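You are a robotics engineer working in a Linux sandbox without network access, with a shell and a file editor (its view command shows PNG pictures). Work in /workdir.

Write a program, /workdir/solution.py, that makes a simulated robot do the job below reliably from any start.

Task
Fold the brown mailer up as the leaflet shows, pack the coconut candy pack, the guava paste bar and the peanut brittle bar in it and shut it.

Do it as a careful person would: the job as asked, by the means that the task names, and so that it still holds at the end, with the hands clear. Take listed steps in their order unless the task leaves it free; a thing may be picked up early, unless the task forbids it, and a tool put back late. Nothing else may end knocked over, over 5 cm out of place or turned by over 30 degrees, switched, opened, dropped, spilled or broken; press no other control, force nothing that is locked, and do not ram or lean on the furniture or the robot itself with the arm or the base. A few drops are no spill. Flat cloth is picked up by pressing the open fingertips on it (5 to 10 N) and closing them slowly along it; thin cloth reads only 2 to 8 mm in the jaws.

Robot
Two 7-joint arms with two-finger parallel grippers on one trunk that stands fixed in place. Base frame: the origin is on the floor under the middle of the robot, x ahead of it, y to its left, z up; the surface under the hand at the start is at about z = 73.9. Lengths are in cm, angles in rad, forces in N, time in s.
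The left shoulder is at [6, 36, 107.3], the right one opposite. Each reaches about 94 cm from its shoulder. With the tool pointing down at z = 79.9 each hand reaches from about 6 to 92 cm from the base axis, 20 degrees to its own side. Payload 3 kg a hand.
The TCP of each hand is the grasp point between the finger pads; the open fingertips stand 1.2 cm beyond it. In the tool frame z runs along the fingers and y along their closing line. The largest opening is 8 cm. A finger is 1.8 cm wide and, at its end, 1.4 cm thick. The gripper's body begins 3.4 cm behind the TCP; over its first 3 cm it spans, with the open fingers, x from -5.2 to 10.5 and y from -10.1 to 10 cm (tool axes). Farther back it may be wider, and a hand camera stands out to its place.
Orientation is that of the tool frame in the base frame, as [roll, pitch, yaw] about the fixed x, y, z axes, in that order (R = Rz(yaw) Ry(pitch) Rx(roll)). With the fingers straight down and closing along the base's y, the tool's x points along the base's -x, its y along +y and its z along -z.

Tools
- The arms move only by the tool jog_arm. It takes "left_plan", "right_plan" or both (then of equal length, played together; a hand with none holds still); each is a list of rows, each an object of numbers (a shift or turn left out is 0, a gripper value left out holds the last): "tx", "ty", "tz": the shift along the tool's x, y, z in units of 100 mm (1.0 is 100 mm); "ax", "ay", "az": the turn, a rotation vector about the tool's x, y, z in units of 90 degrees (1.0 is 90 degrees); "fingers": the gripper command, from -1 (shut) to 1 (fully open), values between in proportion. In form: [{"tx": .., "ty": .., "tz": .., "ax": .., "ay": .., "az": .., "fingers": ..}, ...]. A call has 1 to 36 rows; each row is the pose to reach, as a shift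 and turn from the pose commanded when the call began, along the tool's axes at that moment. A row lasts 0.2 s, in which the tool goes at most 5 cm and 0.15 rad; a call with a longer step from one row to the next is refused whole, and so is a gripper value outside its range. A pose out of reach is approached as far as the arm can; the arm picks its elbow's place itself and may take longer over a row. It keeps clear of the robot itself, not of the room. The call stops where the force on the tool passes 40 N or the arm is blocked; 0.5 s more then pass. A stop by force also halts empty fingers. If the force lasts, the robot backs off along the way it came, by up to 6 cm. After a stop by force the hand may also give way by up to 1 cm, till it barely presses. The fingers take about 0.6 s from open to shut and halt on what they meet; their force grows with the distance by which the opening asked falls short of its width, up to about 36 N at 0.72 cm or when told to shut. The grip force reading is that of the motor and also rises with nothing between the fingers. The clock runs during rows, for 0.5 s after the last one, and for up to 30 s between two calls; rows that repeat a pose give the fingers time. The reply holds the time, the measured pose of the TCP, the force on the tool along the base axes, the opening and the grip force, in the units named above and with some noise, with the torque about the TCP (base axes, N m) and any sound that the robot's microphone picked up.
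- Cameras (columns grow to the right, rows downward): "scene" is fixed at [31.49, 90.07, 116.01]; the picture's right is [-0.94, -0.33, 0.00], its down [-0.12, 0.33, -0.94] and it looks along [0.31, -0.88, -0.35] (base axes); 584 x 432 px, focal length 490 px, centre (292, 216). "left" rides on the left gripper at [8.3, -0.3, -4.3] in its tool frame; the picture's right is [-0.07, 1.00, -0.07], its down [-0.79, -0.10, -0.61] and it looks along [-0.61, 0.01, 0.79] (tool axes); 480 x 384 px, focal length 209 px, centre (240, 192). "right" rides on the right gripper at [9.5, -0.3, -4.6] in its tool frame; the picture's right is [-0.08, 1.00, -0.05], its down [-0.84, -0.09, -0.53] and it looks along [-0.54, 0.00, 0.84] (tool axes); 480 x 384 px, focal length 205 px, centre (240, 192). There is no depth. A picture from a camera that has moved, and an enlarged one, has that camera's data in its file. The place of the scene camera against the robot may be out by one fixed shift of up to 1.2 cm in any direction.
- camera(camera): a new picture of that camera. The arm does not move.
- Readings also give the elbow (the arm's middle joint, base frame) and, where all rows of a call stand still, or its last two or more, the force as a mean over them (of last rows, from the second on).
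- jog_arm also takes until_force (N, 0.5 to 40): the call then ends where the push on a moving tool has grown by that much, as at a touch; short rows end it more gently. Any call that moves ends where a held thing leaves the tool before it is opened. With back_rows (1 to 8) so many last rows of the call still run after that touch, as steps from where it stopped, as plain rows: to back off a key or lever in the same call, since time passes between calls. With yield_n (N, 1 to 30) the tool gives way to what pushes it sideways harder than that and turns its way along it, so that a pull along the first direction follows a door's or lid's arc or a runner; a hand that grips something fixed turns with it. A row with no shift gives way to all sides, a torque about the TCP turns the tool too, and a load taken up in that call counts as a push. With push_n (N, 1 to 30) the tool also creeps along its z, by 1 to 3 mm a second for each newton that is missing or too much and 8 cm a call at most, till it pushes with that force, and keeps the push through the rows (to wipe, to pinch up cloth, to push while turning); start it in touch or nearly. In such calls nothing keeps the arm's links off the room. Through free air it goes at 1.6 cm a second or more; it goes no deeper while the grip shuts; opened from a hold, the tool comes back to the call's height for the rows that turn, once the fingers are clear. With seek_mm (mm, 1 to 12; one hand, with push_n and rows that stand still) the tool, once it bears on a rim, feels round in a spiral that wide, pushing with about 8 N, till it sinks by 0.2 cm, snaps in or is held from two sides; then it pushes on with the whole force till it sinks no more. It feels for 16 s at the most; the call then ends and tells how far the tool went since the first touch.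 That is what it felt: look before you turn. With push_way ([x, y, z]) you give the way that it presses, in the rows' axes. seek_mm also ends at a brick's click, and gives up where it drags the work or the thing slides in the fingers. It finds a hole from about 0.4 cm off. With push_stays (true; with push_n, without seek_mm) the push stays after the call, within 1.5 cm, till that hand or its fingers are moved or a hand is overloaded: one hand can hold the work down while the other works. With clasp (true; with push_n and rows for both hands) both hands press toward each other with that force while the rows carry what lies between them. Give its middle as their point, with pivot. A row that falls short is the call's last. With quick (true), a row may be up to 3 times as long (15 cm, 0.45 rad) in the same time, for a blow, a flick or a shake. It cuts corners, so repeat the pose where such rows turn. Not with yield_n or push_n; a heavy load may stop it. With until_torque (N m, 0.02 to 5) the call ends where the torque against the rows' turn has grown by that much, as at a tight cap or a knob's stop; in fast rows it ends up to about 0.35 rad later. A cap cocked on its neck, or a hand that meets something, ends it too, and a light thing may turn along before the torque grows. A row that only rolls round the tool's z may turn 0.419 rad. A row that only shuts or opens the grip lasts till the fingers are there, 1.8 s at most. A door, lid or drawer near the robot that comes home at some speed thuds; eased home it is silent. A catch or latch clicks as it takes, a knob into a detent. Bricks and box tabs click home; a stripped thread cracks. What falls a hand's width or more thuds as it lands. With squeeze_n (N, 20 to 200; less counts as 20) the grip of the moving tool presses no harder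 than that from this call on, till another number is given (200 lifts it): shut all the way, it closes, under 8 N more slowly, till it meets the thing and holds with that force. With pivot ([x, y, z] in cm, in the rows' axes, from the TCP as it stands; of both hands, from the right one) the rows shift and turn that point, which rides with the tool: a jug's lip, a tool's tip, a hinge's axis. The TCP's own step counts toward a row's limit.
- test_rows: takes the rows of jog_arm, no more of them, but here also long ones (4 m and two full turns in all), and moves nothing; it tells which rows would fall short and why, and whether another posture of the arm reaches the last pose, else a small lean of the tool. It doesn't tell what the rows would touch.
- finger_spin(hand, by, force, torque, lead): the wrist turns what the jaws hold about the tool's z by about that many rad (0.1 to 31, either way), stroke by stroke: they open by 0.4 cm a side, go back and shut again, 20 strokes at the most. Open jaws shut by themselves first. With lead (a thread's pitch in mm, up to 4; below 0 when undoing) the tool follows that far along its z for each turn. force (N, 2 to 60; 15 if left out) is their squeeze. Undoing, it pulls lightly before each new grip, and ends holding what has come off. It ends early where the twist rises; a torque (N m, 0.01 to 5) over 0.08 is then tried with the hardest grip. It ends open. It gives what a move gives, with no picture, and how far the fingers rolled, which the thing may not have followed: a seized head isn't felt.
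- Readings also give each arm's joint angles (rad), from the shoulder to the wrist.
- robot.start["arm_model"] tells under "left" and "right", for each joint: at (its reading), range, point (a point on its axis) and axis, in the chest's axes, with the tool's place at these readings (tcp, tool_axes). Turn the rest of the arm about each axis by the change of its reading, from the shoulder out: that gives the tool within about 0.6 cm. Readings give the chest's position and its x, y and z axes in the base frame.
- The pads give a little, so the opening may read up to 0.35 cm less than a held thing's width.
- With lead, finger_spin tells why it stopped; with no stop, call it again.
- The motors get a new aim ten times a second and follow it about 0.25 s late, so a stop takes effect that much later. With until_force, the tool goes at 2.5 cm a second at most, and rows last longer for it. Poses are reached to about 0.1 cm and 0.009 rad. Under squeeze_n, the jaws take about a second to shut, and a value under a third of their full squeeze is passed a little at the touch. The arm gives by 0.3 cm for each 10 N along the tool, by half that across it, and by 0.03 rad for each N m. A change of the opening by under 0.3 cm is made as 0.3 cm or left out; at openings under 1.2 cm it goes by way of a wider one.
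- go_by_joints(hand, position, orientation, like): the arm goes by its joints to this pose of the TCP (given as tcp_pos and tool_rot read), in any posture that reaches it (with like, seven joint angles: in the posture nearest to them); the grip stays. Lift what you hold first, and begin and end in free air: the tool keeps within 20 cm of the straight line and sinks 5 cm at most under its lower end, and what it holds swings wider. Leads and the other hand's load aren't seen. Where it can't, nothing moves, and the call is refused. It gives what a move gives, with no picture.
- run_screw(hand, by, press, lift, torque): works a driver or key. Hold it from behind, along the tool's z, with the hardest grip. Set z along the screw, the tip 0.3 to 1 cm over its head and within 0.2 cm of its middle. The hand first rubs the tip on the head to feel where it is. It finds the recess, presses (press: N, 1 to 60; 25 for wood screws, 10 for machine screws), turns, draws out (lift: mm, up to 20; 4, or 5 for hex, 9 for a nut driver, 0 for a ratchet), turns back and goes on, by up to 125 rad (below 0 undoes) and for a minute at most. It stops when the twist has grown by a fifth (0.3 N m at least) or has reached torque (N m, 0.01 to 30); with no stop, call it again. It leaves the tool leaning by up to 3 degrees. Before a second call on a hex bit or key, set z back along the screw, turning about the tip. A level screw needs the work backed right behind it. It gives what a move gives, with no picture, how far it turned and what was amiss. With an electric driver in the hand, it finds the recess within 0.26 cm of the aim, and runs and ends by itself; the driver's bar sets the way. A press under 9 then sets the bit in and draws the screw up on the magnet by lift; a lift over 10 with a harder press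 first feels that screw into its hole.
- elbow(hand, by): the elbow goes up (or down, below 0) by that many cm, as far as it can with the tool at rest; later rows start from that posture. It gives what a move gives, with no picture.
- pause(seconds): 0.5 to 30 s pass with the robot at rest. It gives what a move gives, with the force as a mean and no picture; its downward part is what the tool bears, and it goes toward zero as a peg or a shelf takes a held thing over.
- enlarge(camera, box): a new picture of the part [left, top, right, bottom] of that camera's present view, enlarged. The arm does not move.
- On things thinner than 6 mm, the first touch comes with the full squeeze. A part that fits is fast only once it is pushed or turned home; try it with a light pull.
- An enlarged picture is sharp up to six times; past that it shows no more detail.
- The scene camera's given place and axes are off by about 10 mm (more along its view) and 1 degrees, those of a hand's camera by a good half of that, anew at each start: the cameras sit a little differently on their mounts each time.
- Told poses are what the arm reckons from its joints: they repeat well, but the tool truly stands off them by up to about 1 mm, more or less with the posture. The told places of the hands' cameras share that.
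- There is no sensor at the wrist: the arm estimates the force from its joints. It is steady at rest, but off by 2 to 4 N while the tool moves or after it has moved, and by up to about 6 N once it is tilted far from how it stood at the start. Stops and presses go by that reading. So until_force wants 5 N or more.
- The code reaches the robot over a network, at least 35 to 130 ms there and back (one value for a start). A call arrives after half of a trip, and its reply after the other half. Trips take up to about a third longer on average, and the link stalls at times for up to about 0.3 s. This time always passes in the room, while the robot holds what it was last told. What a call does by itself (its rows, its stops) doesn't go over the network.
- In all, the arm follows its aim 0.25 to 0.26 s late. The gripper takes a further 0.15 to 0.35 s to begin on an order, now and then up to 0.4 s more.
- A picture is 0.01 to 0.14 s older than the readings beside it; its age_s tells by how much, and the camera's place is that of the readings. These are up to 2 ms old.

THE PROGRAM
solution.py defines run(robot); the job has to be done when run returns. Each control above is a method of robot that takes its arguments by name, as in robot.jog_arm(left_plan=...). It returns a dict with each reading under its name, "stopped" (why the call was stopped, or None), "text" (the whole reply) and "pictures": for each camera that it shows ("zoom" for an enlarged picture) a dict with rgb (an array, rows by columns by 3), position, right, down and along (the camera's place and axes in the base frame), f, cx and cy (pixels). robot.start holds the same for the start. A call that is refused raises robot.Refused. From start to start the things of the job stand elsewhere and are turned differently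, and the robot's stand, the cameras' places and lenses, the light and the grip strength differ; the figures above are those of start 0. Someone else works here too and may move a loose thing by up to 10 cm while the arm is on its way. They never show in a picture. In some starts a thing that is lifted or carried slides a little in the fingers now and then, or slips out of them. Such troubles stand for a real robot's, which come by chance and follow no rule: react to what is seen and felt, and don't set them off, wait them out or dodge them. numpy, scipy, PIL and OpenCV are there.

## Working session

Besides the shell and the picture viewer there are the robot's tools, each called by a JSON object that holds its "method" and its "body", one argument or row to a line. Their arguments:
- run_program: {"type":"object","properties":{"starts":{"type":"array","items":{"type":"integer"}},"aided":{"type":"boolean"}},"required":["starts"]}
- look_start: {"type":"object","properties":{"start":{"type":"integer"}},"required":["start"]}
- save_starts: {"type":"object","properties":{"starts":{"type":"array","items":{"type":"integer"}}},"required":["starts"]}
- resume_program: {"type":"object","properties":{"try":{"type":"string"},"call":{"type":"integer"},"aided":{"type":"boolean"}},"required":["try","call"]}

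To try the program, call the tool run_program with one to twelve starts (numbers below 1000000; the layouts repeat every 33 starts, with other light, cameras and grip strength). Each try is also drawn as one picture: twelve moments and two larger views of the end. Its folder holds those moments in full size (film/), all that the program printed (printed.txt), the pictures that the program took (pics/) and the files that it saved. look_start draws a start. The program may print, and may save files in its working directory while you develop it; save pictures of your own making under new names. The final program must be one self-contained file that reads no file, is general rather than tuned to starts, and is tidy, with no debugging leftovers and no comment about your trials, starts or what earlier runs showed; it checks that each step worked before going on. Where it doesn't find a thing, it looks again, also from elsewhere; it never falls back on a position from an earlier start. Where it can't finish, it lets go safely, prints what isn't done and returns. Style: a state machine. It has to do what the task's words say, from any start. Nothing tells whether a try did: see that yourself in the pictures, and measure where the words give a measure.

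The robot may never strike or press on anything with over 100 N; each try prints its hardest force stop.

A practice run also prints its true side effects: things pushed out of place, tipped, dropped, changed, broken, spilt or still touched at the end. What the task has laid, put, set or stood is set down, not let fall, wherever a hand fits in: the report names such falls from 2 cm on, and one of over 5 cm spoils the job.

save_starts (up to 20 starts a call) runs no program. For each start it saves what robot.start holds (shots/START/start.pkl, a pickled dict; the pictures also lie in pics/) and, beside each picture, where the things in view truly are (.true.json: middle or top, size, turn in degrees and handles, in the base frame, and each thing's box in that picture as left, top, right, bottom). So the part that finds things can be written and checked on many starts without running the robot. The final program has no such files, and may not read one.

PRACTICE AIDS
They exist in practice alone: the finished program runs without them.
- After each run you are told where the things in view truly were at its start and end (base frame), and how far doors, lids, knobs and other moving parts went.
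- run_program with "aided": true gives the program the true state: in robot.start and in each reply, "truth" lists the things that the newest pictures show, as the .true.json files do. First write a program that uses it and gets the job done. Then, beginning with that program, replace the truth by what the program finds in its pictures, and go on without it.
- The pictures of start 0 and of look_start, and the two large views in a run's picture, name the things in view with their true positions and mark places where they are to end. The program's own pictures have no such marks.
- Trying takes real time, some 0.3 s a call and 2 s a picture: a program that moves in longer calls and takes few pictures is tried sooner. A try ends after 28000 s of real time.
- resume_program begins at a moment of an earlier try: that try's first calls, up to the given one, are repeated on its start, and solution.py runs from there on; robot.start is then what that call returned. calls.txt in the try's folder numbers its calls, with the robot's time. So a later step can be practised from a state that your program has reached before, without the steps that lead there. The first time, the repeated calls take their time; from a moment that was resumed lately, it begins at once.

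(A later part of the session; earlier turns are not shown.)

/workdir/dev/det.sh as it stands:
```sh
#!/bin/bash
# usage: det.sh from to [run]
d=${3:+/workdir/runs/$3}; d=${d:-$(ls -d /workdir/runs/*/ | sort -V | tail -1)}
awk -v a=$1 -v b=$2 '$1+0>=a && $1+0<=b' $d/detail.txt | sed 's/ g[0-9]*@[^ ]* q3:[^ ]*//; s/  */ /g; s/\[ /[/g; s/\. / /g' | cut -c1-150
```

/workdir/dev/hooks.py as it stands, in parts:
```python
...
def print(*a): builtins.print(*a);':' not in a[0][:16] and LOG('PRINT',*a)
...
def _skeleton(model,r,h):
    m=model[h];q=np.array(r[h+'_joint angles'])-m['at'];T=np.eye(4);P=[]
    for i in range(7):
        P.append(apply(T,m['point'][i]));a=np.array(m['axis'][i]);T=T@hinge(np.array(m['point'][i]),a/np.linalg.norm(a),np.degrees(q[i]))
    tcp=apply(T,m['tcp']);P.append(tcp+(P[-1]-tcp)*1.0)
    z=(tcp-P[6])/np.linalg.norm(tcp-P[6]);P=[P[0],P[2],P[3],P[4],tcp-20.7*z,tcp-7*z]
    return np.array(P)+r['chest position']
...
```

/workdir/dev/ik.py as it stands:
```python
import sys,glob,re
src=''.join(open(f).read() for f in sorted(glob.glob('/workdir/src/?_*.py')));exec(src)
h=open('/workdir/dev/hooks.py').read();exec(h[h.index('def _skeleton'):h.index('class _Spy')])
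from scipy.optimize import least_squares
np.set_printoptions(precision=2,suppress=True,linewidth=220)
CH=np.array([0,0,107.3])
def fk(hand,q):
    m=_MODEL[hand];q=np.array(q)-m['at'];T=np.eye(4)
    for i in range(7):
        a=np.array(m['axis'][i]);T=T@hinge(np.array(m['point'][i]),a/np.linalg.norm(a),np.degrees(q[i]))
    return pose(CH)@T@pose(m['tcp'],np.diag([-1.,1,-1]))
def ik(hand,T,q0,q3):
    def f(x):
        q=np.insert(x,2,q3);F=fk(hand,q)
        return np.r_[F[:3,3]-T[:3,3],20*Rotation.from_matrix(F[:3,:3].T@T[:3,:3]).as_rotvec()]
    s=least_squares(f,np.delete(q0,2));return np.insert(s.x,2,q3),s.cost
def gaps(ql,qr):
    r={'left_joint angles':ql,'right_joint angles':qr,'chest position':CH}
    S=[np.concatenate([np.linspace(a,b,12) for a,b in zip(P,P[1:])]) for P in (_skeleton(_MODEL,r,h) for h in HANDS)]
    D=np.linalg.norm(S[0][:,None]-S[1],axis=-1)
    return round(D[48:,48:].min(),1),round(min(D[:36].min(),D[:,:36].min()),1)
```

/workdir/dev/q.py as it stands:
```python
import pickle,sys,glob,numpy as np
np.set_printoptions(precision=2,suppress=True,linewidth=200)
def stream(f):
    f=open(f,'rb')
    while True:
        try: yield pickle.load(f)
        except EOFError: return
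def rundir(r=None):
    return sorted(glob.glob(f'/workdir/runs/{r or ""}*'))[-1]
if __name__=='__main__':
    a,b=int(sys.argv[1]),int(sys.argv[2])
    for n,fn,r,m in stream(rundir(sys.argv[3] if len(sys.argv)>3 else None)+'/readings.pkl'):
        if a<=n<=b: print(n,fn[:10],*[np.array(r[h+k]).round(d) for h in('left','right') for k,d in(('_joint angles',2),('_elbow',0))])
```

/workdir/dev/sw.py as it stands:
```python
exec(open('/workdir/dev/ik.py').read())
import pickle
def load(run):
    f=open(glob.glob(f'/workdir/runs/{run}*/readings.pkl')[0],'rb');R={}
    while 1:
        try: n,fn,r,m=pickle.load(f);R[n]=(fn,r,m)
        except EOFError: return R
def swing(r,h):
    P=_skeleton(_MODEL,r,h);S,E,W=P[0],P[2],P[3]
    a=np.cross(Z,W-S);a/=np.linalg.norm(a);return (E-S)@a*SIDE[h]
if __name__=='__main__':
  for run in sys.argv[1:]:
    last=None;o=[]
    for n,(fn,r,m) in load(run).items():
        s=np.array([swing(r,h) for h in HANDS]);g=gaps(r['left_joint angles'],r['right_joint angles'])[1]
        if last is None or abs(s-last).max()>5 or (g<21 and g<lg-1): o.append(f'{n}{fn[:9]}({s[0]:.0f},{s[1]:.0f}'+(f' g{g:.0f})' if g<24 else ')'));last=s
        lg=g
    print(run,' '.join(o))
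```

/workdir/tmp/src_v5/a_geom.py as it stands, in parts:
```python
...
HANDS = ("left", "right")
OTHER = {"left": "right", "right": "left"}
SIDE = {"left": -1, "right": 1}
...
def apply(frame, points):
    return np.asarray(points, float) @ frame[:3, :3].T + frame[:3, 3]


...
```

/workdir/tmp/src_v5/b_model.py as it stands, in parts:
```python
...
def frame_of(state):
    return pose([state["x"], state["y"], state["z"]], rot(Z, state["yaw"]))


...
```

```bash
cd /workdir && bash dev/det.sh 29 33 118_start80; python3 dev/q.py 29 33 118_start80 | cut -c1-75; bash dev/det.sh 57 66 118_start67; bash dev/det.sh 94 100 118_start96; for r in runs/118*; do grep -m2 " pinch " $r/detail.txt | tail -1 | sed 's/  */ /g' | cut -c1-120; done; python3 - <<'E'
exec(open('/workdir/dev/sw.py').read().split("if __name__")[0])
import glob
for d in sorted(glob.glob('/workdir/runs/11[258]*')):
  R=load(d.split('/')[-1])
  for n,(fn,r,m) in R.items():
    if fn!='fold_front_ear': continue
    I=np.linalg.inv(frame_of(m));h=[h for h in HANDS if r[h+'_width']<.1]
    if not h: continue
    h=h[0];S={k:apply(I,_skeleton(_MODEL,r,k))*[SIDE[h],1,1] for k in HANDS}
    if S[h][5][0]<11.5 and R.get(n-1,[0])[0]==fn and R.get(n-2,[0])[0]!=fn: print(d[-7:],n,h,round(m['x']),'work',S[h][3:5].round(0).tolist(),'hold',S[OTHER[h]][3:5].round(0).tolist(),'q5',r[h+'_joint angles'][4],r[OTHER[h]+'_joint angles'][4])
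E
```

```text
29 pick L[-44.4 40.4 24.1]F[-2 -4 0]w8.0 rF[-1 0 -1] [-0.03 -0.07 -0.0 -0.5]
31 pick L[-44.3 40.4 11 ]F[0 -1 0]w8.0 rF[-1 0 -1] [-0.03 -0.07 -0.0 -0.5]
33 pick L[-44.3 40.3 6.9]F[-1 -2 1]w7.09 rF[-2 -1 -1] [-0.03 -0.07 -0.0 -0.5]
29 pick [ 0.49 -0.84 -0.51  2.96 -0.45  1.   -1.49] [ -9.  49. 134.] [ 0.08
31 pick [ 0.8  -0.38 -1.02  3.03 -0.81  0.45 -1.3 ] [  6.  46. 138.] [ 0.08
33 pick [ 1.21 -0.09 -1.36  3.03 -0.62  0.16 -1.41] [ 13.  40. 139.] [ 0.08
57 lift_front L[-7.3 -10.2 5.7]F[-1 1 0]w7.98 R[5.9 4 8.1]F[1 -2 1]w7.98 [-0.21 -0.08 -0.1 -0.4]
58 press_flat lF[0 0 -2] R[2.1 4 0.6]F[1 -5 10]w7.98 [-0.21 -0.08 -0.1 -0.4]
59 lift_front L[-7.4 -7.9 3.1]F[-4 -4 -5]w8.01 rF[2 3 8] FW=14 [-0.02 0.68 -0.1 -2.6]
60 lift_front L[-7.4 -7.8 3.4]F[-6 -4 -4]w6.08 rF[3 2 8] FW=21 [0.20 1.22 -0.1 -4.4]
61 lift_front L[-7.4 -7.9 3.5]F[-6 -5 -2]w4.26 rF[2 2 8] FW=26 [0.35 1.56 -0.1 -5.2]
62 lift_front L[-7.3 -7.6 3.5]F[-4 -3 -3]w2.72 rF[1 2 8] FW=32 [0.36 1.79 -0.1 -6.2]
63 lift_front L[-7.3 -8 3.5]F[-1 -1 -4]w2.69 rF[2 1 8] FW=31 [0.36 1.70 -0.1 -6.2]
64 pinch L[-7.3 -8.1 3.5]F[-2 -2 -3]w1.32 rF[1 1 8] FW=34 [0.30 1.75 -0.1 -6.6]
65 pinch L[-7.3 -7.9 3.8]F[-3 -3 3]w0.64 rF[2 -1 9] FW=39 [0.27 1.73 -0.1 -6.4]
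66 let_go L[-7.2 -7.9 4 ]F[-3 0 -2]w2.97 rF[1 -2 10] FW=32 [0.26 1.68 -0.1 -6.1]
94 lift_front lF[-2 3 12] R[7.7 -8 3 ]F[2 -6 -2]w8.0 FW=15 [-0.05 0.56 -0.1 1.8]
95 lift_front lF[-2 5 12] R[7.6 -7.9 3.3]F[0 -2 -2]w6.06 FW=23 [-0.08 0.85 -0.1 3.0]
96 lift_front lF[-1 6 10] R[7.7 -8 3.4]F[3 -5 -1]w4.25 FW=28 [-0.17 1.08 -0.1 4.2]
97 lift_front lF[-2 3 12] R[7.6 -7.7 3.3]F[1 -1 -2]w2.69 FW=34 [-0.28 1.30 -0.1 5.2]
98 lift_front lF[-2 1 12] R[7.6 -8 3.4]F[-1 2 -3]w2.66 [-0.24 1.20 0.0 5.2]
99 pinch lF[-2 1 12] R[7.6 -8 3.4]F[0 -1 -3]w1.33 FW=38 [-0.23 1.21 -0.1 5.3]
100 pinch lF[-2 1 12] R[7.5 -7.8 3.6]F[-1 4 4]w0.56 FW=44 [-0.22 1.17 -0.1 5.1]
65 pinch L[-7.3 -7.9 3.8]F[-3 -3 3]w0.64 rF[ 2 -1 9] g20@4.7/2.9 q3:-1.2,0.1 FW=39 [0.27 1.73 -0.1 -6.4]
83 pinch L[-7.3 -7.7 3.7]F[1 3 4]w0.32 rF[ 4 3 13] g21@4.7/2.9 q3:-0.4,0.8 FW=51 [0.04 0.61 -0.1 -2.4]
79 pinch L[-7.2 -7.8 3.6]F[2 4 1]w0.3 rF[ 1 2 17] g21@4.7/2.9 q3:-0.0,-2.2 FW=52 [-0.00 0.45 -0.0 -1.9]
87 pinch lF[-1 1 13] R[ 7.4 -7.9 3.9]F[-2 2 6]w0.43 g21@2.9/4.7 q3:0.2,-1.0 FW=47 [-0.31 0.88 -0.0 4.8]
66 pinch L[-7.4 -7.9 3.6]F[2 0 4]w0.32 rF[-1 1 21] g21@4.7/2.9 q3:0.1,0.2 FW=52 [-0.04 0.49 -0.0 -1.4]
102 pinch L[-7.4 -7.8 3.7]F[-1 1 3]w0.42 rF[ 1 4 14] g22@4.9/4.9 q3:-0.2,0.6 FW=48 [0.25 0.85 -0.0 -3.2]
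100 pinch lF[-2 1 12] R[ 7.5 -7.8 3.6]F[-1 4 4]w0.56 g21@2.9/4.7 q3:0.3,0.6 FW=44 [-0.22 1.17 -0.1 5.1]
start75 171 right 55 work [[4.0, -11.0, 27.0], [7.0, -3.0, 27.0]] hold [[-19.0, -14.0, 24.0], [-14.0, -6.0, 26.0]] q5 1.182 0.003
start75 192 left 55 work [[14.0, -9.0, 27.0], [7.0, -3.0, 27.0]] hold [[-9.0, -13.0, 28.0], [-14.0, -6.0, 26.0]] q5 -0.248 1.323
start79 116 left 41 work [[10.0, -11.0, 27.0], [7.0, -3.0, 27.0]] hold [[-8.0, -11.0, 28.0], [-14.0, -6.0, 26.0]] q5 0.981 1.417
start82 113 left 38 work [[10.0, -11.0, 27.0], [7.0, -3.0, 27.0]] hold [[-8.0, -11.0, 28.0], [-15.0, -6.0, 26.0]] q5 0.71 1.768
start82 142 right 38 work [[11.0, -11.0, 27.0], [7.0, -3.0, 27.0]] hold [[-15.0, -15.0, 25.0], [-14.0, -6.0, 26.0]] q5 0.387 0.782
start72 166 left 38 work [[11.0, -11.0, 27.0], [7.0, -3.0, 27.0]] hold [[-14.0, -15.0, 26.0], [-15.0, -6.0, 26.0]] q5 0.518 0.689
start72 187 right 38 work [[14.0, -9.0, 27.0], [7.0, -3.0, 27.0]] hold [[-22.0, -8.0, 23.0], [-14.0, -6.0, 26.0]] q5 -0.134 -0.88
start74 153 left 42 work [[11.0, -11.0, 27.0], [7.0, -3.0, 27.0]] hold [[-9.0, -12.0, 28.0], [-15.0, -6.0, 26.0]] q5 0.536 1.47
start74 174 right 42 work [[15.0, -7.0, 27.0], [7.0, -3.0, 27.0]] hold [[-20.0, -12.0, 23.0], [-14.0, -6.0, 26.0]] q5 -0.703 -0.063
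start80 99 left 41 work [[11.0, -11.0, 27.0], [7.0, -3.0, 27.0]] hold [[-8.0, -12.0, 28.0], [-15.0, -6.0, 26.0]] q5 0.691 1.541
start80 120 right 42 work [[9.0, -11.0, 27.0], [7.0, -3.0, 27.0]] hold [[-20.0, 0.0, 23.0], [-14.0, -6.0, 26.0]] q5 0.279 -1.833
start96 117 left 40 work [[15.0, -6.0, 27.0], [7.0, -3.0, 27.0]] hold [[-10.0, -13.0, 27.0], [-14.0, -6.0, 26.0]] q5 -0.656 1.749
start96 138 right 40 work [[12.0, -11.0, 27.0], [7.0, -3.0, 27.0]] hold [[-13.0, -14.0, 26.0], [-14.0, -6.0, 26.0]] q5 0.22 0.925
start67 152 left 46 work [[15.0, -8.0, 27.0], [7.0, -3.0, 27.0]] hold [[-11.0, -13.0, 27.0], [-15.0, -6.0, 26.0]] q5 -0.422 1.257
start67 173 right 46 work [[14.0, -9.0, 27.0], [7.0, -3.0, 27.0]] hold [[-14.0, -14.0, 26.0], [-15.0, -6.0, 26.0]] q5 -0.267 0.757
start77 137 left 40 work [[15.0, -6.0, 27.0], [7.0, -3.0, 27.0]] hold [[-9.0, -12.0, 28.0], [-15.0, -6.0, 26.0]] q5 -0.616 1.623
start77 159 right 40 work [[15.0, -7.0, 27.0], [7.0, -3.0, 27.0]] hold [[-13.0, -15.0, 26.0], [-14.0, -6.0, 26.0]] q5 -0.504 0.908
start84 136 left 44 work [[15.0, -8.0, 27.0], [7.0, -3.0, 27.0]] hold [[-10.0, -13.0, 27.0], [-15.0, -6.0, 26.0]] q5 -0.429 1.573
start84 157 right 44 work [[12.0, -10.0, 27.0], [7.0, -3.0, 27.0]] hold [[-13.0, -14.0, 26.0], [-14.0, -6.0, 26.0]] q5 0.082 0.869
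start85 138 right 49 work [[15.0, -6.0, 27.0], [7.0, -3.0, 27.0]] hold [[-10.0, -13.0, 27.0], [-15.0, -6.0, 25.0]] q5 -0.534 1.009
start85 159 left 50 work [[11.0, -11.0, 27.0], [7.0, -3.0, 27.0]] hold [[-20.0, -13.0, 23.0], [-14.0, -6.0, 26.0]] q5 -0.052 -0.049
start89 120 left 41 work [[11.0, -11.0, 27.0], [7.0, -3.0, 27.0]] hold [[-9.0, -12.0, 28.0], [-15.0, -6.0, 26.0]] q5 0.421 1.606
start89 142 right 41 work [[15.0, -7.0, 27.0], [7.0, -3.0, 27.0]] hold [[-21.0, -10.0, 23.0], [-14.0, -6.0, 26.0]] q5 -0.557 -0.559
start93 153 left 46 work [[13.0, -10.0, 27.0], [10.0, -2.0, 27.0]] hold [[-10.0, -13.0, 27.0], [-14.0, -6.0, 26.0]] q5 0.321 1.372
start93 166 left 46 work [[13.0, -9.0, 27.0], [7.0, -3.0, 27.0]] hold [[-10.0, -13.0, 27.0], [-14.0, -6.0, 26.0]] q5 -0.063 1.37
start93 187 right 46 work [[13.0, -10.0, 27.0], [7.0, -3.0, 27.0]] hold [[-13.0, -15.0, 26.0], [-14.0, -6.0, 26.0]] q5 -0.134 0.787
start96 185 right 45 work [[11.0, -11.0, 27.0], [9.0, -2.0, 27.0]] hold [[-15.0, -15.0, 26.0], [-15.0, -6.0, 26.0]] q5 0.239 0.885
start96 198 right 45 work [[12.0, -11.0, 27.0], [7.0, -3.0, 27.0]] hold [[-15.0, -15.0, 26.0], [-15.0, -6.0, 26.0]] q5 -0.079 0.881
start96 219 left 45 work [[15.0, -7.0, 27.0], [7.0, -3.0, 27.0]] hold [[-9.0, -13.0, 28.0], [-14.0, -6.0, 26.0]] q5 -0.368 1.319
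```

```bash
cd /workdir && wc -l src/*.py && cat src/f_job.py
```

```text
   86 src/a_geom.py
   94 src/b_model.py
  330 src/c_vision.py
  203 src/d_arms.py
  158 src/e_plan.py
  934 src/f_job.py
 1805 total
# ---------------------------------------------------------------- the job

LID_LENGTH = 10.97
POSE_DOUBT = {"x": 0.5, "y": 0.5, "yaw": 2}
STATIONS = ((22, 60, 108, facing(180, nod=15)), (18, 48, 106, facing(90)), (31, 42, 119, facing(0, nod=-22)))
OUTER_STATIONS = ((38, 52, 116, facing(0, nod=-10)), (50, 40, 118, facing(0, nod=-22)))
PARTS = ("back wall", "left ears", "right ears", "left wall", "right wall", *SWEETS,
         "left wing", "right wing", "lid")
SWING = (0, 1, 2, 4, 7, 13, 22, 34, 46, 58, 70, 80, 90, 100, 110, 120, 130, 135)
TRIES = 4


def lid_frame(lid):
    """On the lid's crease of the formed tray, with z along the lid."""
    return pose([0, BACK_CREASE, 7.65], rot(X, lid))


def tuck_frame(lid, tuck):
    return lid_frame(lid) @ pose([0, 0, LID_LENGTH], rot(X, tuck))


class Job:
    """Each state is a method that does one step, checks it and returns the next state.

    A state whose check fails raises Trouble. The hands then get clear and the step is tried again.
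    """

    def __init__(self, robot):
        self.robot, self.arms = robot, Arms(robot)
        self.tones, self.mounts, self.survey_views = {}, {}, []
        self.mailer, self.sweets, self.table = None, {}, None
        self.edge = self.work = self.tray_place = self.path = None
        self.first = self.holder = self.hold = self.presser = None
        self.pending = self.last_look = self.last_grip = None
        self.done, self.failures = set(), Counter()

    def run(self):
        state = self.survey
        while state:
            try:
                state = state()
            except (Trouble, self.robot.Refused) as trouble:
                print(f"{state.__name__}: {trouble}")
                state = self.after_failure(state)
        undone = [part for part in PARTS if part not in self.done]
        print(f"Not done: {', '.join(undone)}." if undone else "The mailer is packed and shut.")

    def after_failure(self, state):
        if state in (self.give_up, self.get_clear):
            return None
        self.failures[state.__name__] += 1
        if self.failures[state.__name__] >= TRIES:
            return self.give_up
        if state in (self.survey, self.feel_table, self.plan_slide):
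            self.pending = self.survey
        elif state in (self.park_sweet, self.slide_blank, self.lift_front):
            self.pending = self.plan_slide
        elif state not in (self.recover, self.catch_front, self.take_front, self.resume):
            self.pending = state
        return self.recover

    def finish(self, part):
        self.done.add(part)
        self.failures.clear()

    def formed(self):
        """Whether a side wall holds the front and back walls upright."""
        return bool(self.done & {"left wall", "right wall"})

    def lies_at(self, place):
        return len(places_between(self.mailer, place)) <= 2

    # -- poses

    def at(self, hand, point, axes, spot=(0, 0, 0), on=np.eye(4)):
        """A tool pose in the mailer's frame, or in a frame 'on' it."""
        return frame_of(self.mailer) @ mirrored(hand, on @ tool_at(point, axes, spot))

    def overhead(self, hand, aside, ahead, z, axes):
        return pose([0, 0, 0], rot(Z, -90)) @ mirrored(hand, tool_at([aside, ahead, z], axes))

    def ready(self, hand):
        """Beside and above the mailer, with the camera on it."""
        return self.at(hand, [18, -3, 21], facing(60))

    def aside(self, hand):
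        return self.at(hand, [28, -3, 24], facing(60))

    def on_front(self, hand, angle, length=4.6):
        """Round the front wall, 'length' from its crease, when it stands at that angle."""
        c, s = cos_sin(angle)
        return self.at(hand, [GRIP_X, FRONT_CREASE - length * c, CARD / 2 + length * s], facing(90, nod=90 - angle))

    def under_front(self, hand, angle, nod, opening, depth=2.4, gap=0.0):
        """With the outer finger's pad against the front wall's free edge."""
        c, s = cos_sin(angle)
        return self.at(hand, [GRIP_X, FRONT_CREASE - WALL * c - gap, WALL * s], facing(90, nod=nod),
                       (0, opening / 2, -depth))

    def on_rim(self, hand, above=0):
        """Where a hand holds the upright front wall, leaning out of the other's way."""
        return self.at(hand, [6.7, FRONT_CREASE, 5.1], facing(90, 21), (0, 0, above))

    def on_wall(self, hand, x, z, opening, lean=0, nod=0):
        """Astride a side wall, with the outer fingertip at x and z."""
        return self.at(hand, [x, -1, z], facing(0, lean, nod), (0, -opening / 2, 0))

    def swung(self, tool, crease, angle):
        """A tool pose turned about the front or the back crease of the base."""
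        frame = frame_of(self.mailer)
        return frame @ hinge(crease * Y + CARD / 2 * Z, X, angle) @ np.linalg.inv(frame) @ tool

    def carried(self, angle):
        """Where the holding hand is when it has swung the base up round the back crease."""
        c, s = cos_sin(angle)
        return pose(frame_of(self.mailer)[:3, :3] @ [0, 11.35 * (1 - c), 11.4 * s]) @ self.hold

    def side_of(self, sweet):
        return "left" if sweet["y"] > self.mailer["y"] else "right"

    # -- looking

    def view(self, hand):
        self.arms.take_bearings(hand)
        view = View(self.arms.picture(hand), hand, self.tones[hand]).corrected(self.mounts[hand])
        view.ignore_floor(self.table)
        return view

    def rise(self):
        """Both empty hands straight up, over everything on the table or as far as they reach."""
        with contextlib.suppress(Trouble):
            self.arms.move({hand: [raised(tool, max(0, 106 - tool[2, 3]))] for hand, tool in self.arms.aim.items()},
                           step=4.5)
        for hand in HANDS:
            self.arms.unwind(hand, 114)

    def go_overhead(self, station, hands=HANDS):
        self.arms.move({hand: self.arms.route(hand, self.overhead(hand, *station)) for hand in hands}, 8, step=4.5)

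    def track(self, views, *folds):
        """Brings the mailer's place and the angles of the named creases up to date."""
        doubt = {**POSE_DOUBT, **{fold: 5 for fold in folds}}
        mailer = dict(self.mailer)
        for _ in range(3):
            for fold in folds:
                mailer = folded(mailer, fold, fold_angle(views[0], mailer, fold))
            fit = fit_outline(mailer_shape, mailer, doubt, views)
            if fit.matched > 25 and fit.share > 0.4:
                self.mailer = fit.state
                return
            mailer = search_mailer(views, {**self.mailer, **{key: mailer[key] for key in POSE_DOUBT}})
        raise Trouble("the mailer is not to be seen where it was")

    def look(self, hand, *folds):
        """Looks at the mailer from the hand's ready pose, unless nothing has moved since it last did."""
        reading, view = self.last_look or (None, None)
        if reading is not self.arms.reading or view.hand != hand:
            self.arms.go(hand, self.ready(hand), 8)
            self.arms.raise_elbow(hand)
            view = self.view(hand)
            self.last_look = self.arms.reading, view
        self.track([view], *folds)
        return view

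    def expect(self, fold, low, high):
        if not low <= self.mailer[fold] <= high:
            raise Trouble(f"the {fold} stands at {self.mailer[fold]:.0f} degrees")

    # -- holding

    def pinch(self, hand, what):
        """Shuts the jaws gently on a single sheet of card."""
        self.arms.set_jaws(hand, *np.linspace(self.arms.opening(hand), 1.3, 7)[1:])
        self.arms.set_jaws(hand, 0)
        if not self.arms.pinches(hand):
            raise Trouble(f"the {hand} hand has missed the {what}")
        self.arms.held[hand] = what

    def let_go(self, hand, opening):
        self.arms.held.pop(hand, None)
        if self.holder == hand:
            self.holder = None
        self.arms.set_jaws(hand, opening, squeeze_n=200)

    def withdraw(self, hand):
        """Empties the hand and draws it back along its fingers, then up, as far as it gets."""
        if self.arms.held.get(hand) in SWEETS and self.arms.carries(hand):
            height = self.table.z + 16 - self.arms.aim[hand][2, 3]
            self.arms.lift(hand, height, step=1)
            beside = off_shoulder(hand, raised(self.last_grip, 2.5))
            self.arms.approach(hand, self.arms.route(hand, raised(beside, 12)) + [beside, self.last_grip])
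        self.let_go(hand, np.clip(self.arms.opening(hand) + 1.5, 3, 8))
        tool, clear = self.arms.aim[hand], self.mailer["z"] + 22
        back = off_shoulder(hand, tool @ pose(-6 * Z))
        if tool[2, 3] < clear + 1:
            with contextlib.suppress(Trouble):
                self.arms.go(hand, [tool @ pose(-2 * Z), back, raised(back, max(0, clear - back[2, 3]))],
                             step=[0.8, 0.8, 1.5])

    def press_flat(self, hand, point, axes, opening):
        """Holds a flat panel down on the table."""
        self.arms.go(hand, [self.at(hand, [*point, z], axes, CAMERA_SIDE) for z in (4, 1.2, -0.3)], opening,
                     step=[3, 0.7, 0.25])

    def stand_front_up(self, hand):
        self.arms.go(hand, [self.on_front(hand, angle, 5) for angle in (67, 78, 90)])
        self.mailer["front"] = 90
        self.holder, self.hold = hand, self.arms.aim[hand]

    def set_down(self):
        self.arms.touch_down(self.holder)
        self.hold = self.arms.aim[self.holder]

    def lower_base(self, lowest=0):
        """The holding hand swings the base back down from wherever it has got to."""
        way = [self.carried(angle) for angle in SWING[::-1] if angle >= lowest]
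        nearest = np.argmin([distance(tool, self.arms.aim[self.holder])[0] for tool in way])
        self.arms.go(self.holder, way[nearest:])

    def draw_to(self, place, *beside):
        """Draws the mailer over the table by its front wall; a hand 'beside' it goes along."""
        back = np.linalg.inv(frame_of(self.mailer))
        places = places_between(self.mailer, place)[1:]
        self.arms.move({hand: [frame_of(each) @ back @ self.arms.aim[hand] for each in places]
                        for hand in (self.holder, *beside)}, step=1)
        self.mailer, self.hold = places[-1], self.arms.aim[self.holder]

    def pinch_rim(self, hand):
        self.arms.approach(hand, [self.at(hand, [16, -7, 15], facing(75)), self.on_rim(hand, 4), self.on_rim(hand)],
                           3 if self.formed() else 4.2)
        self.pinch(hand, "front wall")
        self.holder, self.hold = hand, self.arms.aim[hand]

    def free(self, hand):
        """Frees this hand by giving the front wall to the other."""
        if self.holder == hand:
            self.look(OTHER[hand])
            self.pinch_rim(OTHER[hand])
            self.let_go(hand, 3)
            self.arms.go(hand, [self.on_rim(hand, 5), self.at(hand, [18, -7, 15], facing(75))], step=[1.5, 3])
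        if not self.arms.pinches(self.holder):
            raise Trouble("the front wall is no longer held")

    def stand_back(self):
        """Leaves the mailer standing by itself."""
        if self.holder:
            self.first = self.holder
            self.let_go(self.first, 3)
            self.arms.go(self.first, [self.on_rim(self.first, 5), self.aside(self.first)], step=[1.5, 3])

    def on_wall_top(self, x, z, lean=55):
        return self.at(self.presser, [x, -3, z], facing(90, lean), CAMERA_SIDE)

    def steady(self):
        """The nearer hand bears on a side wall, lest a push on the lid slide the mailer off. Gives the free hand."""
        if not self.presser:
            self.stand_back()
            self.presser = "left" if self.mailer["y"] > 0 else "right"
            self.look(self.presser, "lid")
            self.arms.approach(self.presser, [self.on_wall_top(*place) for place in ((18, 14, 35), (13, 10), (9.55, 8.4))],
                               1.5)
            self.arms.touch_down(self.presser)
            self.arms.lift(self.presser, -0.35, step=0.15)
        return OTHER[self.presser]

    def hand_for(self, part):
        """The hand on a side where that part is still to do, made free to work."""
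        hand = self.holder if f"{OTHER[self.holder]} {part}" in self.done else OTHER[self.holder]
        self.free(hand)
        return hand

    def locate(self, hand, name):
        """Looks for a sweet from where the hand is, then from farther off. Tells how far it has moved."""
        expected = self.sweets[name]
        seen = find_sweets([self.view(hand)], self.mailer, [name], expected)
        for station in (STATIONS[-1], *OUTER_STATIONS, STATIONS[1]):
            if seen:
                break
            self.arms.lift(hand, max(0, 106 - self.arms.aim[hand][2, 3]))
            self.go_overhead(station, [hand])
            seen = find_sweets([self.view(hand)], self.mailer, [name])
        if not seen:
            raise Trouble(f"the {name} is not to be seen")
        self.sweets.update(seen)
        return np.hypot(seen[name]["x"] - expected["x"], seen[name]["y"] - expected["y"])

    def grip_frame(self, hand, name, shift=0.0):
        others = [state for other, state in self.sweets.items() if other != name]
        return self.table.sweet_grip(hand, self.sweets[name], others, shift)

    def pick(self, hand, name, shift=0.0, lean=0):
        """Takes a sweet by its long sides and lifts it clear of the others."""
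        def above(z, lean=0):
            return self.grip_frame(hand, name, shift)[0] @ tool_at([0, 0, z], facing(90, lean))

        for _ in range(TRIES):
            self.arms.go(hand, self.arms.route(hand, off_shoulder(hand, above(24))), 8, step=4.5)
            if self.locate(hand, name) > 4 or self.formed() and self.make_room(hand, above(0)):
                continue
            self.arms.go(hand, off_shoulder(hand, above(11)))
            if self.locate(hand, name) > 1.2:
                continue
            width, grip = self.sweets[name]["width"], above(0.5, lean * (reach_of(hand, above(0)[:3, 3]) > 26))
            beside = off_shoulder(hand, raised(grip, 2.5))
            self.arms.go(hand, [beside, raised(grip, 2.5)], min(8, width + 2.4), step=1.5)
            if self.view(hand).bare_share(self.sweets[name]) < 0.2:
                break
            self.arms.go(hand, [beside, raised(beside, 8)])
        else:
            raise Trouble(f"the {name} does not keep its place")
        self.arms.go(hand, grip, step=0.5, until_force=12)
        if name == COCONUT:
            self.arms.set_jaws(hand, *np.linspace(width, width - 2.1, 4))
        else:
            self.arms.set_jaws(hand, 0, squeeze_n=20)
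        if not self.arms.carries(hand):
            raise Trouble(f"the {name} is not between the fingers")
        self.arms.held[hand], self.last_grip = name, grip
        self.arms.go(hand, [raised(grip, 2.5), off_shoulder(hand, raised(grip, 3.5))], step=1)
< truncated lines 328-659 >
...ith the shut fingers, far enough to spring back square."""
        def beside(angle, z=5.1, gap=0.0):
            c, s = cos_sin(angle)
            across, along = np.abs(cos_sin(angle + 25))
            gap += CARD / 2 + FINGER_HALF_WIDTH * across + FINGER_THICKNESS * along
            return self.at(hand, [9.49 + 3.3 * c + gap * s, FRONT_CREASE + 3.3 * s - gap * c, z], facing(-25))

        self.arms.approach(hand, [beside(0, 9, 1.2), beside(0, gap=1.2)], 0)
        self.arms.go(hand, [beside(angle) for angle in range(0, 151, 10)])
        self.arms.wait(seconds)
        self.arms.go(hand, [beside(angle) for angle in range(135, 59, -15)] + [beside(60, 12)])

    def fold_back_ear(self, hand, seconds):
        """Pushes the ear in from the side and squeezes it against the back wall."""
        opening, axes = 4.6, facing(-90, 75, 15)

        def pushing(angle, length, z):
            c, s = cos_sin(angle)
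            point = [9.69 + length * c + CARD / 2 * s, BACK_CREASE - length * s + CARD / 2 * c, z]
            return self.at(hand, point, axes, (0, -opening / 2 - 1.4 * (angle <= 90), 0))

        def astride(x, width):
            return self.at(hand, [x, 6.15, 5.6], axes, (0, width / 2, 0))

        self.arms.go(hand, [self.at(hand, [24, 0, 14], facing(-25)), self.at(hand, [24, 5, 10], facing(-60, 35)),
                            self.at(hand, [20, 14, 7], axes), self.at(hand, [16, 14, 5], axes)], opening)
        self.arms.go(hand, [pushing(*place) for place in ((-60, 5.3, 4), (-42, 4.3, 4), (-20, 4, 4), (0, 3.8, 4),
                                                          (25, 4.4, 4), (45, 4.6, 4.2))], step=1.2)
        self.arms.go(hand, [pushing(*place) for place in ((60, 4.5, 4.6), (75, 4.3, 5.0), (90, 4.1, 5.2), (105, 2.6, 5.4),
                                                          (120, 2.6, 5.4), (135, 2.7, 5.3))]
                     + [astride(6.7, opening)], step=0.6)
        for width in (3.4, 2.2):
            self.arms.go(hand, astride(6.7, width), width, step=0.2)
        self.arms.wait(seconds)
        self.arms.go(hand, astride(6.7, 3.4), 3.4, step=0.2)
        self.arms.go(hand, [astride(9, 3.4), astride(16, 3.4), self.at(hand, [22, 2, 8], axes),
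                            self.at(hand, [24, -3, 15], facing(-25))], step=[0.8, 1.5, 2, 3])

    def fold_wall(self):
        """Rolls one side wall over its ears and locks it in the base."""
        hand = self.hand_for("wall")
        wall = f"{hand} wall"
        self.look(hand, "back", wall)
        if f"{wall} creased" in self.done and self.mailer[wall] > 38:
            self.bring_wall_back(hand, self.mailer[wall])
        else:
            self.raise_wall(hand)
        self.roll_wall(hand)
        self.seat_wall(hand)
        self.mailer = {**folded(self.mailer, wall, 90), f"{hand} front ear": 90, f"{hand} back ear": 90}
        self.look(hand, "back", wall)
        self.expect(wall, 80, 100)
        self.mailer = {**folded(self.mailer, wall, 90), "front": 90}
        self.finish(wall)
        return self.tip_lid_back if f"{OTHER[hand]} wall" in self.done else self.fold_wall

    def raise_wall(self, hand):
        """Tips the mailer so that a fingertip gets under the side wall, and leads the wall up and over."""
        def tipped(angle):
            return self.swung(raised(self.hold, 0.2), BACK_CREASE, -angle)

        def under(x, z):
            return self.at(hand, [x, -3.6, z], facing(-90, 45), CAMERA_SIDE)

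        def over(x, z, lean):
            return self.at(hand, [x, -1, z], facing(0, lean, -4), (0, FINGER_THICKNESS, 0))

        self.arms.approach(hand, [self.at(hand, [24, -3, 15], facing(-25)), under(27, 9), under(27, 4), under(27, 1.8)], 0)
        self.arms.go(self.holder, [tipped(angle) for angle in (5, 12, 19, 26)], step=1)
        self.arms.go(hand, under(23.5, 1.8), step=1)
        self.arms.move({self.holder: [tipped(angle) for angle in (19, 12, 5, 2)] + [self.hold],
                        hand: [under(23.3, 3.2), under(23.1, 3.7), under(22.9, 4.2), under(22.8, 4.5)]},
                       step=[1, 1, 1, 1, 0.15])
        self.arms.go(hand, [under(21, 7.5), under(18.8, 9.8)] + [over(*place) for place in (
            (18, 10, 50), (14, 10.4, 50), (9.8, 10.6, 45), (7.2, 10.2, 25), (5.2, 8.8, 5))], step=1)
        for width in (2, 4, 5.6):
            self.arms.go(hand, self.on_wall(hand, 5.6 + width, 8.6, width), width)

    def bring_wall_back(self, hand, rest):
        """Stands up a side wall that has sprung half open again."""
        def astride(angle, length=6.5, gap=1.3):
            c, s = cos_sin(angle)
            return self.on_wall(hand, 9.82 + length * c + gap * s, length * s - gap * c, 6.6, min(45, 105 - angle), -5)

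        self.arms.approach(hand, [self.at(hand, [20, -2, 17], facing(0)), astride(rest, 12), astride(rest)], 6.6)
        self.arms.go(hand, [astride(angle, gap=0.4) for angle in np.linspace(rest, 90, 6)], step=0.8)

    def roll_wall(self, hand):
        """Squeezes the inner wall against the outer one, then rocks and bears down till its tabs click."""
        self.arms.go(hand, [self.on_wall(hand, x, z, 5.6) for x, z in ((10.8, 6.8), (10.3, 5), (10.3, 3.8))], step=0.6)
        for width in (4, 2.8, 2, 1.4):
            self.arms.go(hand, self.on_wall(hand, 10, 3.8, max(width, 1.9), -3), width)
        self.done.add(f"{hand} wall creased")
        clicks = self.arms.clicks
        self.arms.set_jaws(hand, 0)
        for z in (3.8, 3.3, 3, 2.8):
            if self.arms.clicks < clicks + 2:
                with contextlib.suppress(Trouble):
                    self.arms.go(hand, [self.on_wall(hand, 9.97, z, 1, lean) for lean in (12, -4, 0)], step=0.2, turn=0.03)
        thickness = self.arms.opening(hand)
        self.arms.set_jaws(hand, 3)
        if not 0.7 < thickness < 1.2:
            raise Trouble(f"the {hand} side wall did not close round its ears")

    def seat_wall(self, hand):
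        """Presses the wall's top home with the palm."""
        self.arms.go(hand, [self.at(hand, [9.5, -1, z], facing(0)) for z in (3.8, 2.3)], step=0.15)
        self.arms.wait(1)
        self.arms.go(hand, [self.at(hand, [9.5, -1, 10], facing(0)), self.at(hand, [13, -4, 15], facing(10))])

    # -- states: packing and shutting

    def tip_lid_back(self):
        """Bends the lid back out of the way by its tuck flap, creasing the flap as well."""
        hand = OTHER[self.holder]
        self.look(hand, "back", "lid")
        start = max(0, self.mailer["lid"] / -88)

        def on_tuck(share, length=5):
            return self.at(hand, [4, 0, length], facing(90), on=tuck_frame(-88 * share, 108 * share))

        self.arms.approach(hand, [self.at(hand, [14, -3, 29], facing(70)), on_tuck(start, 9), on_tuck(start)])
        self.pinch(hand, "tuck flap")
        self.arms.go(hand, [on_tuck(share, 5.1) for share in np.linspace(start, 1, 13)], step=1)
        self.arms.wait(4)
        self.arms.go(hand, [on_tuck(share, 5.1) for share in (0.85, 0.7, 0.56)], step=1.5)
        self.let_go(hand, 5)
        self.arms.go(hand, on_tuck(0.56, 11))
        self.mailer.update(back=90, lid=-50, tuck=60)
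        self.look(hand, "lid")
        self.expect("lid", -80, -38)
        return self.pack_sweet

    def pack_sweet(self):
        """Lays the next sweet in the tray."""
        name = next(name for name in SWEETS if name not in self.done)
        hand = self.side_of(self.sweets[name])
        self.stand_back()
        self.arms.go(OTHER[hand], self.aside(OTHER[hand]), 8)
        if not in_tray(self.look(hand, "lid"), self.mailer, name):
            self.lay_in(hand, name)
            if not in_tray(self.look(hand, "lid"), self.mailer, name):
                raise Trouble(f"the {name} is not in the tray")
        self.finish(name)
        del self.sweets[name]
        self.pending = self.fold_wing
        return self.pack_sweet if self.sweets else self.take_front

    def lay_in(self, hand, name):
        """The palm meets the rim early, so the lower sweets go in aslant, with one end down."""
        shift, lean, depth = {COCONUT: (1.8, 12, 3.4), GUAVA: (1.5, 4, 3.4), PEANUT: (1.5, 0, 4.3)}[name]
        self.pick(hand, name, shift, lean)
        self.track([self.view(OTHER[hand])])

        def over(x, y, z, lean=0):
            return self.at(hand, [x, y, z], facing(90, lean))

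        x, y, _ = mirrored(hand, np.linalg.inv(frame_of(self.mailer)) @ self.last_grip)[:3, 3]
        if x < 27 and y > 10:
            self.arms.go(hand, pose((27 - x) * SIDE[hand] * frame_of(self.mailer)[:3, 0]) @ self.arms.aim[hand], step=2)
        self.arms.go(hand, self.arms.route(hand, over(27, 0, 4.5, lean))
                     + [over(21, -2, 12), over(10, -2, 12), over(2.3, 0, 11)], step=2)
        self.arms.go(hand, over(2.3, 0, depth), step=0.5)
        self.release(hand, name)
        self.arms.go(hand, [over(2.3, 0, 9), over(6, -2, 17)], step=[1, 3])

    def fold_wing(self):
        """Swings a wing in by a pinch, then squeezes it against the lid."""
        hand = self.hand_for("wing")
        wing = f"{hand} wing"
        self.look(hand, "lid", wing)
        opening, axes, lid, rest = 5, facing(90, 68), lid_frame(self.mailer["lid"]), self.mailer[wing]

        def pinching(angle, length=4.6):
            return self.at(hand, [length, 0, 6.2], facing(90, 55), on=lid @ pose(8.7 * X, rot(Z, -angle)))

        def pushing(angle, length):
            c, s = cos_sin(angle)
            point = [9 + length * c + CARD / 2 * s, -length * s + CARD / 2 * c, 6.4]
            return self.at(hand, point, axes, (0, opening / 2 + 1.4 * (angle <= 90), 0), lid)

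        def astride(x, width):
            return self.at(hand, [x, 0.4, 6.4], axes, (0, -width / 2, 0), lid)

        self.arms.go(hand, self.at(hand, [22, -1, 17], facing(60)), opening)
        if rest < 45:
            self.arms.approach(hand, [pinching(rest, 9), pinching(rest)])
            self.pinch(hand, "wing")
            self.arms.go(hand, [pinching(angle) for angle in np.linspace(rest, 105, 8)])
            self.arms.wait(3)
            self.arms.go(hand, [pinching(angle) for angle in (90, 75, 60)])
            self.let_go(hand, opening)
        self.arms.go(hand, [pinching(60, 8.5), pushing(50, 11), pushing(35, 9), pushing(35, 5.5)])
        self.arms.go(hand, [pushing(*place) for place in ((50, 5.5), (70, 5.4), (90, 5.1), (105, 3.5), (120, 3.4),
                                                          (135, 3.5))] + [astride(5.6, opening)], step=0.7)
        for width in (3.6, 2.4, 1.3):
            self.arms.go(hand, astride(5.6, width), width, step=0.2)
        self.arms.wait(5 + 5 * self.failures["fold_wing"])
        self.arms.go(hand, astride(5.6, 3.4), 3.4, step=0.2)
        self.arms.go(hand, [astride(9, 3.4), astride(16, 3.4), self.at(hand, [22, -3, 17], facing(60))],
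                     step=[0.8, 2.5, 3])
        self.mailer[wing] = 97
        self.look(hand, "lid", wing)
        self.expect(wing, 86, 130)
        self.finish(wing)
        return self.lower_lid if f"{OTHER[hand]} wing" in self.done else self.fold_wing

    def lower_lid(self):
        """Bends the lid forward till it stays over the tray with its wings inside."""
        hand = self.steady()
        self.look(hand, "lid")

        def behind(lid, nod, length):
            length, back = (11.1, 11.1 - length) if lid <= nod else (length, 0)
            return self.at(hand, apply(lid_frame(lid), [4.5, CARD / 2, length]), facing(180, nod=nod),
                           (-FINGER_HALF_WIDTH, 0, -back))

        self.arms.go(hand, [self.at(hand, [20, 8, 23], facing(120)), self.at(hand, [14, 16, 24], facing(170, nod=-15)),
                            self.at(hand, [4.5, 17, 22], facing(180, nod=-20)),
                            pose(2 * frame_of(self.mailer)[:3, 1]) @ behind(-50, -20, 9.8)], 4)
        self.arms.go(hand, [behind(*place) for place in (
            (-35, -20, 9.6), (-20, -20, 9.3), (-5, -20, 8.9), (15, -15, 8.4), (35, -10, 7.9), (60, -5, 7.5))], step=0.7)
        self.arms.wait(4 + 4 * self.failures["lower_lid"])
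        self.mailer.update(lid=22, tuck=60)
        self.arms.go(hand, [behind(35, -10, 7.6), behind(10, -20, 7.6), self.at(hand, [6, 12, 18], facing(180, nod=-20)),
                            self.at(hand, [19, 10, 22], facing(130))])
        self.look(hand, "lid")
        self.expect("lid", 5, 60)
        return self.tuck_in

    def tuck_in(self):
        """Astride the lid's front crease, squeezes the flap under and leads it down behind the front wall."""
        hand, span = self.steady(), 4.3
        self.look(hand, "lid")
        if self.mailer["lid"] > 45:
            self.raise_lid(hand)

        def on_lid(lid):
            return apply(lid_frame(lid), [1, CARD / 2, LID_LENGTH - span])

        def astride(lid, tuck, above=0):
            on_tuck = apply(tuck_frame(lid, tuck), [1, CARD / 2, span])
            across = on_lid(lid) - on_tuck
            axes = facing(90, nod=np.degrees(np.arctan2(across[2], across[1])))
            return self.at(hand, on_tuck + across / 2 + 0.18 * Y, axes, (0, 0, above)), np.linalg.norm(across)

        rest = self.mailer["lid"]
        self.arms.approach(hand, [self.at(hand, [12, 0, 25], facing(80, nod=-20)), astride(rest, 62, 4)[0],
                                  astride(rest, 62)[0]], 7.9)
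        for share, tuck in ((0.3, 74), (0.45, 87), (0.6, 100), (0.8, 111), (1, 119)):
            self.arms.go(hand, *astride(rest + share * (43 - rest), tuck), step=0.3)
        self.arms.go(hand, [astride(*place)[0] for place in ((48, 119), (53, 119), (57, 117), (61, 115))], step=0.3)
        for lid, nod, width in ((63, 22, 5.8), (68, 15, 6.6), (78, 10, 6.6), (86, 8, 6.6), (92.5, 8, 6.6)):
            self.arms.go(hand, self.at(hand, on_lid(lid), facing(90, nod=nod), (0, -width / 2, 0)), width, step=0.3)
            if lid == 63:
                self.arms.go(self.presser, [self.on_wall_top(12, 10), self.on_wall_top(16, 14)], step=[0.6, 3])
        self.arms.wait(6)
        self.arms.lift(hand, 10)
        self.mailer.update(lid=90, tuck=90)
        self.look(hand, "lid", "tuck")
        self.expect("lid", 82, 100)
        self.finish("lid")
        return self.get_clear

    def raise_lid(self, hand):
        """Lifts a lid that hangs too low for its flap to clear the front wall."""
        def under(lid, x=6.3, gap=2.0):
            return self.at(hand, apply(tuck_frame(lid, 48), [x, -gap, 4]), facing(90, 68))

        low = self.mailer["lid"]
        self.arms.approach(hand, [under(low, 15, 2.8), under(low, gap=2.8)], 0)
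        self.arms.go(hand, [under(lid) for lid in np.linspace(low, 3, 6)], step=0.8)
        self.arms.wait(4)
        self.arms.go(hand, [under(20), under(40), under(40, 15)], step=1.5)
        self.mailer.update(lid=22, tuck=55)
        self.look(hand, "lid")
        self.expect("lid", 0, 45)

    def get_clear(self):
        self.rise()


def run(robot):
    Job(robot).run()
```

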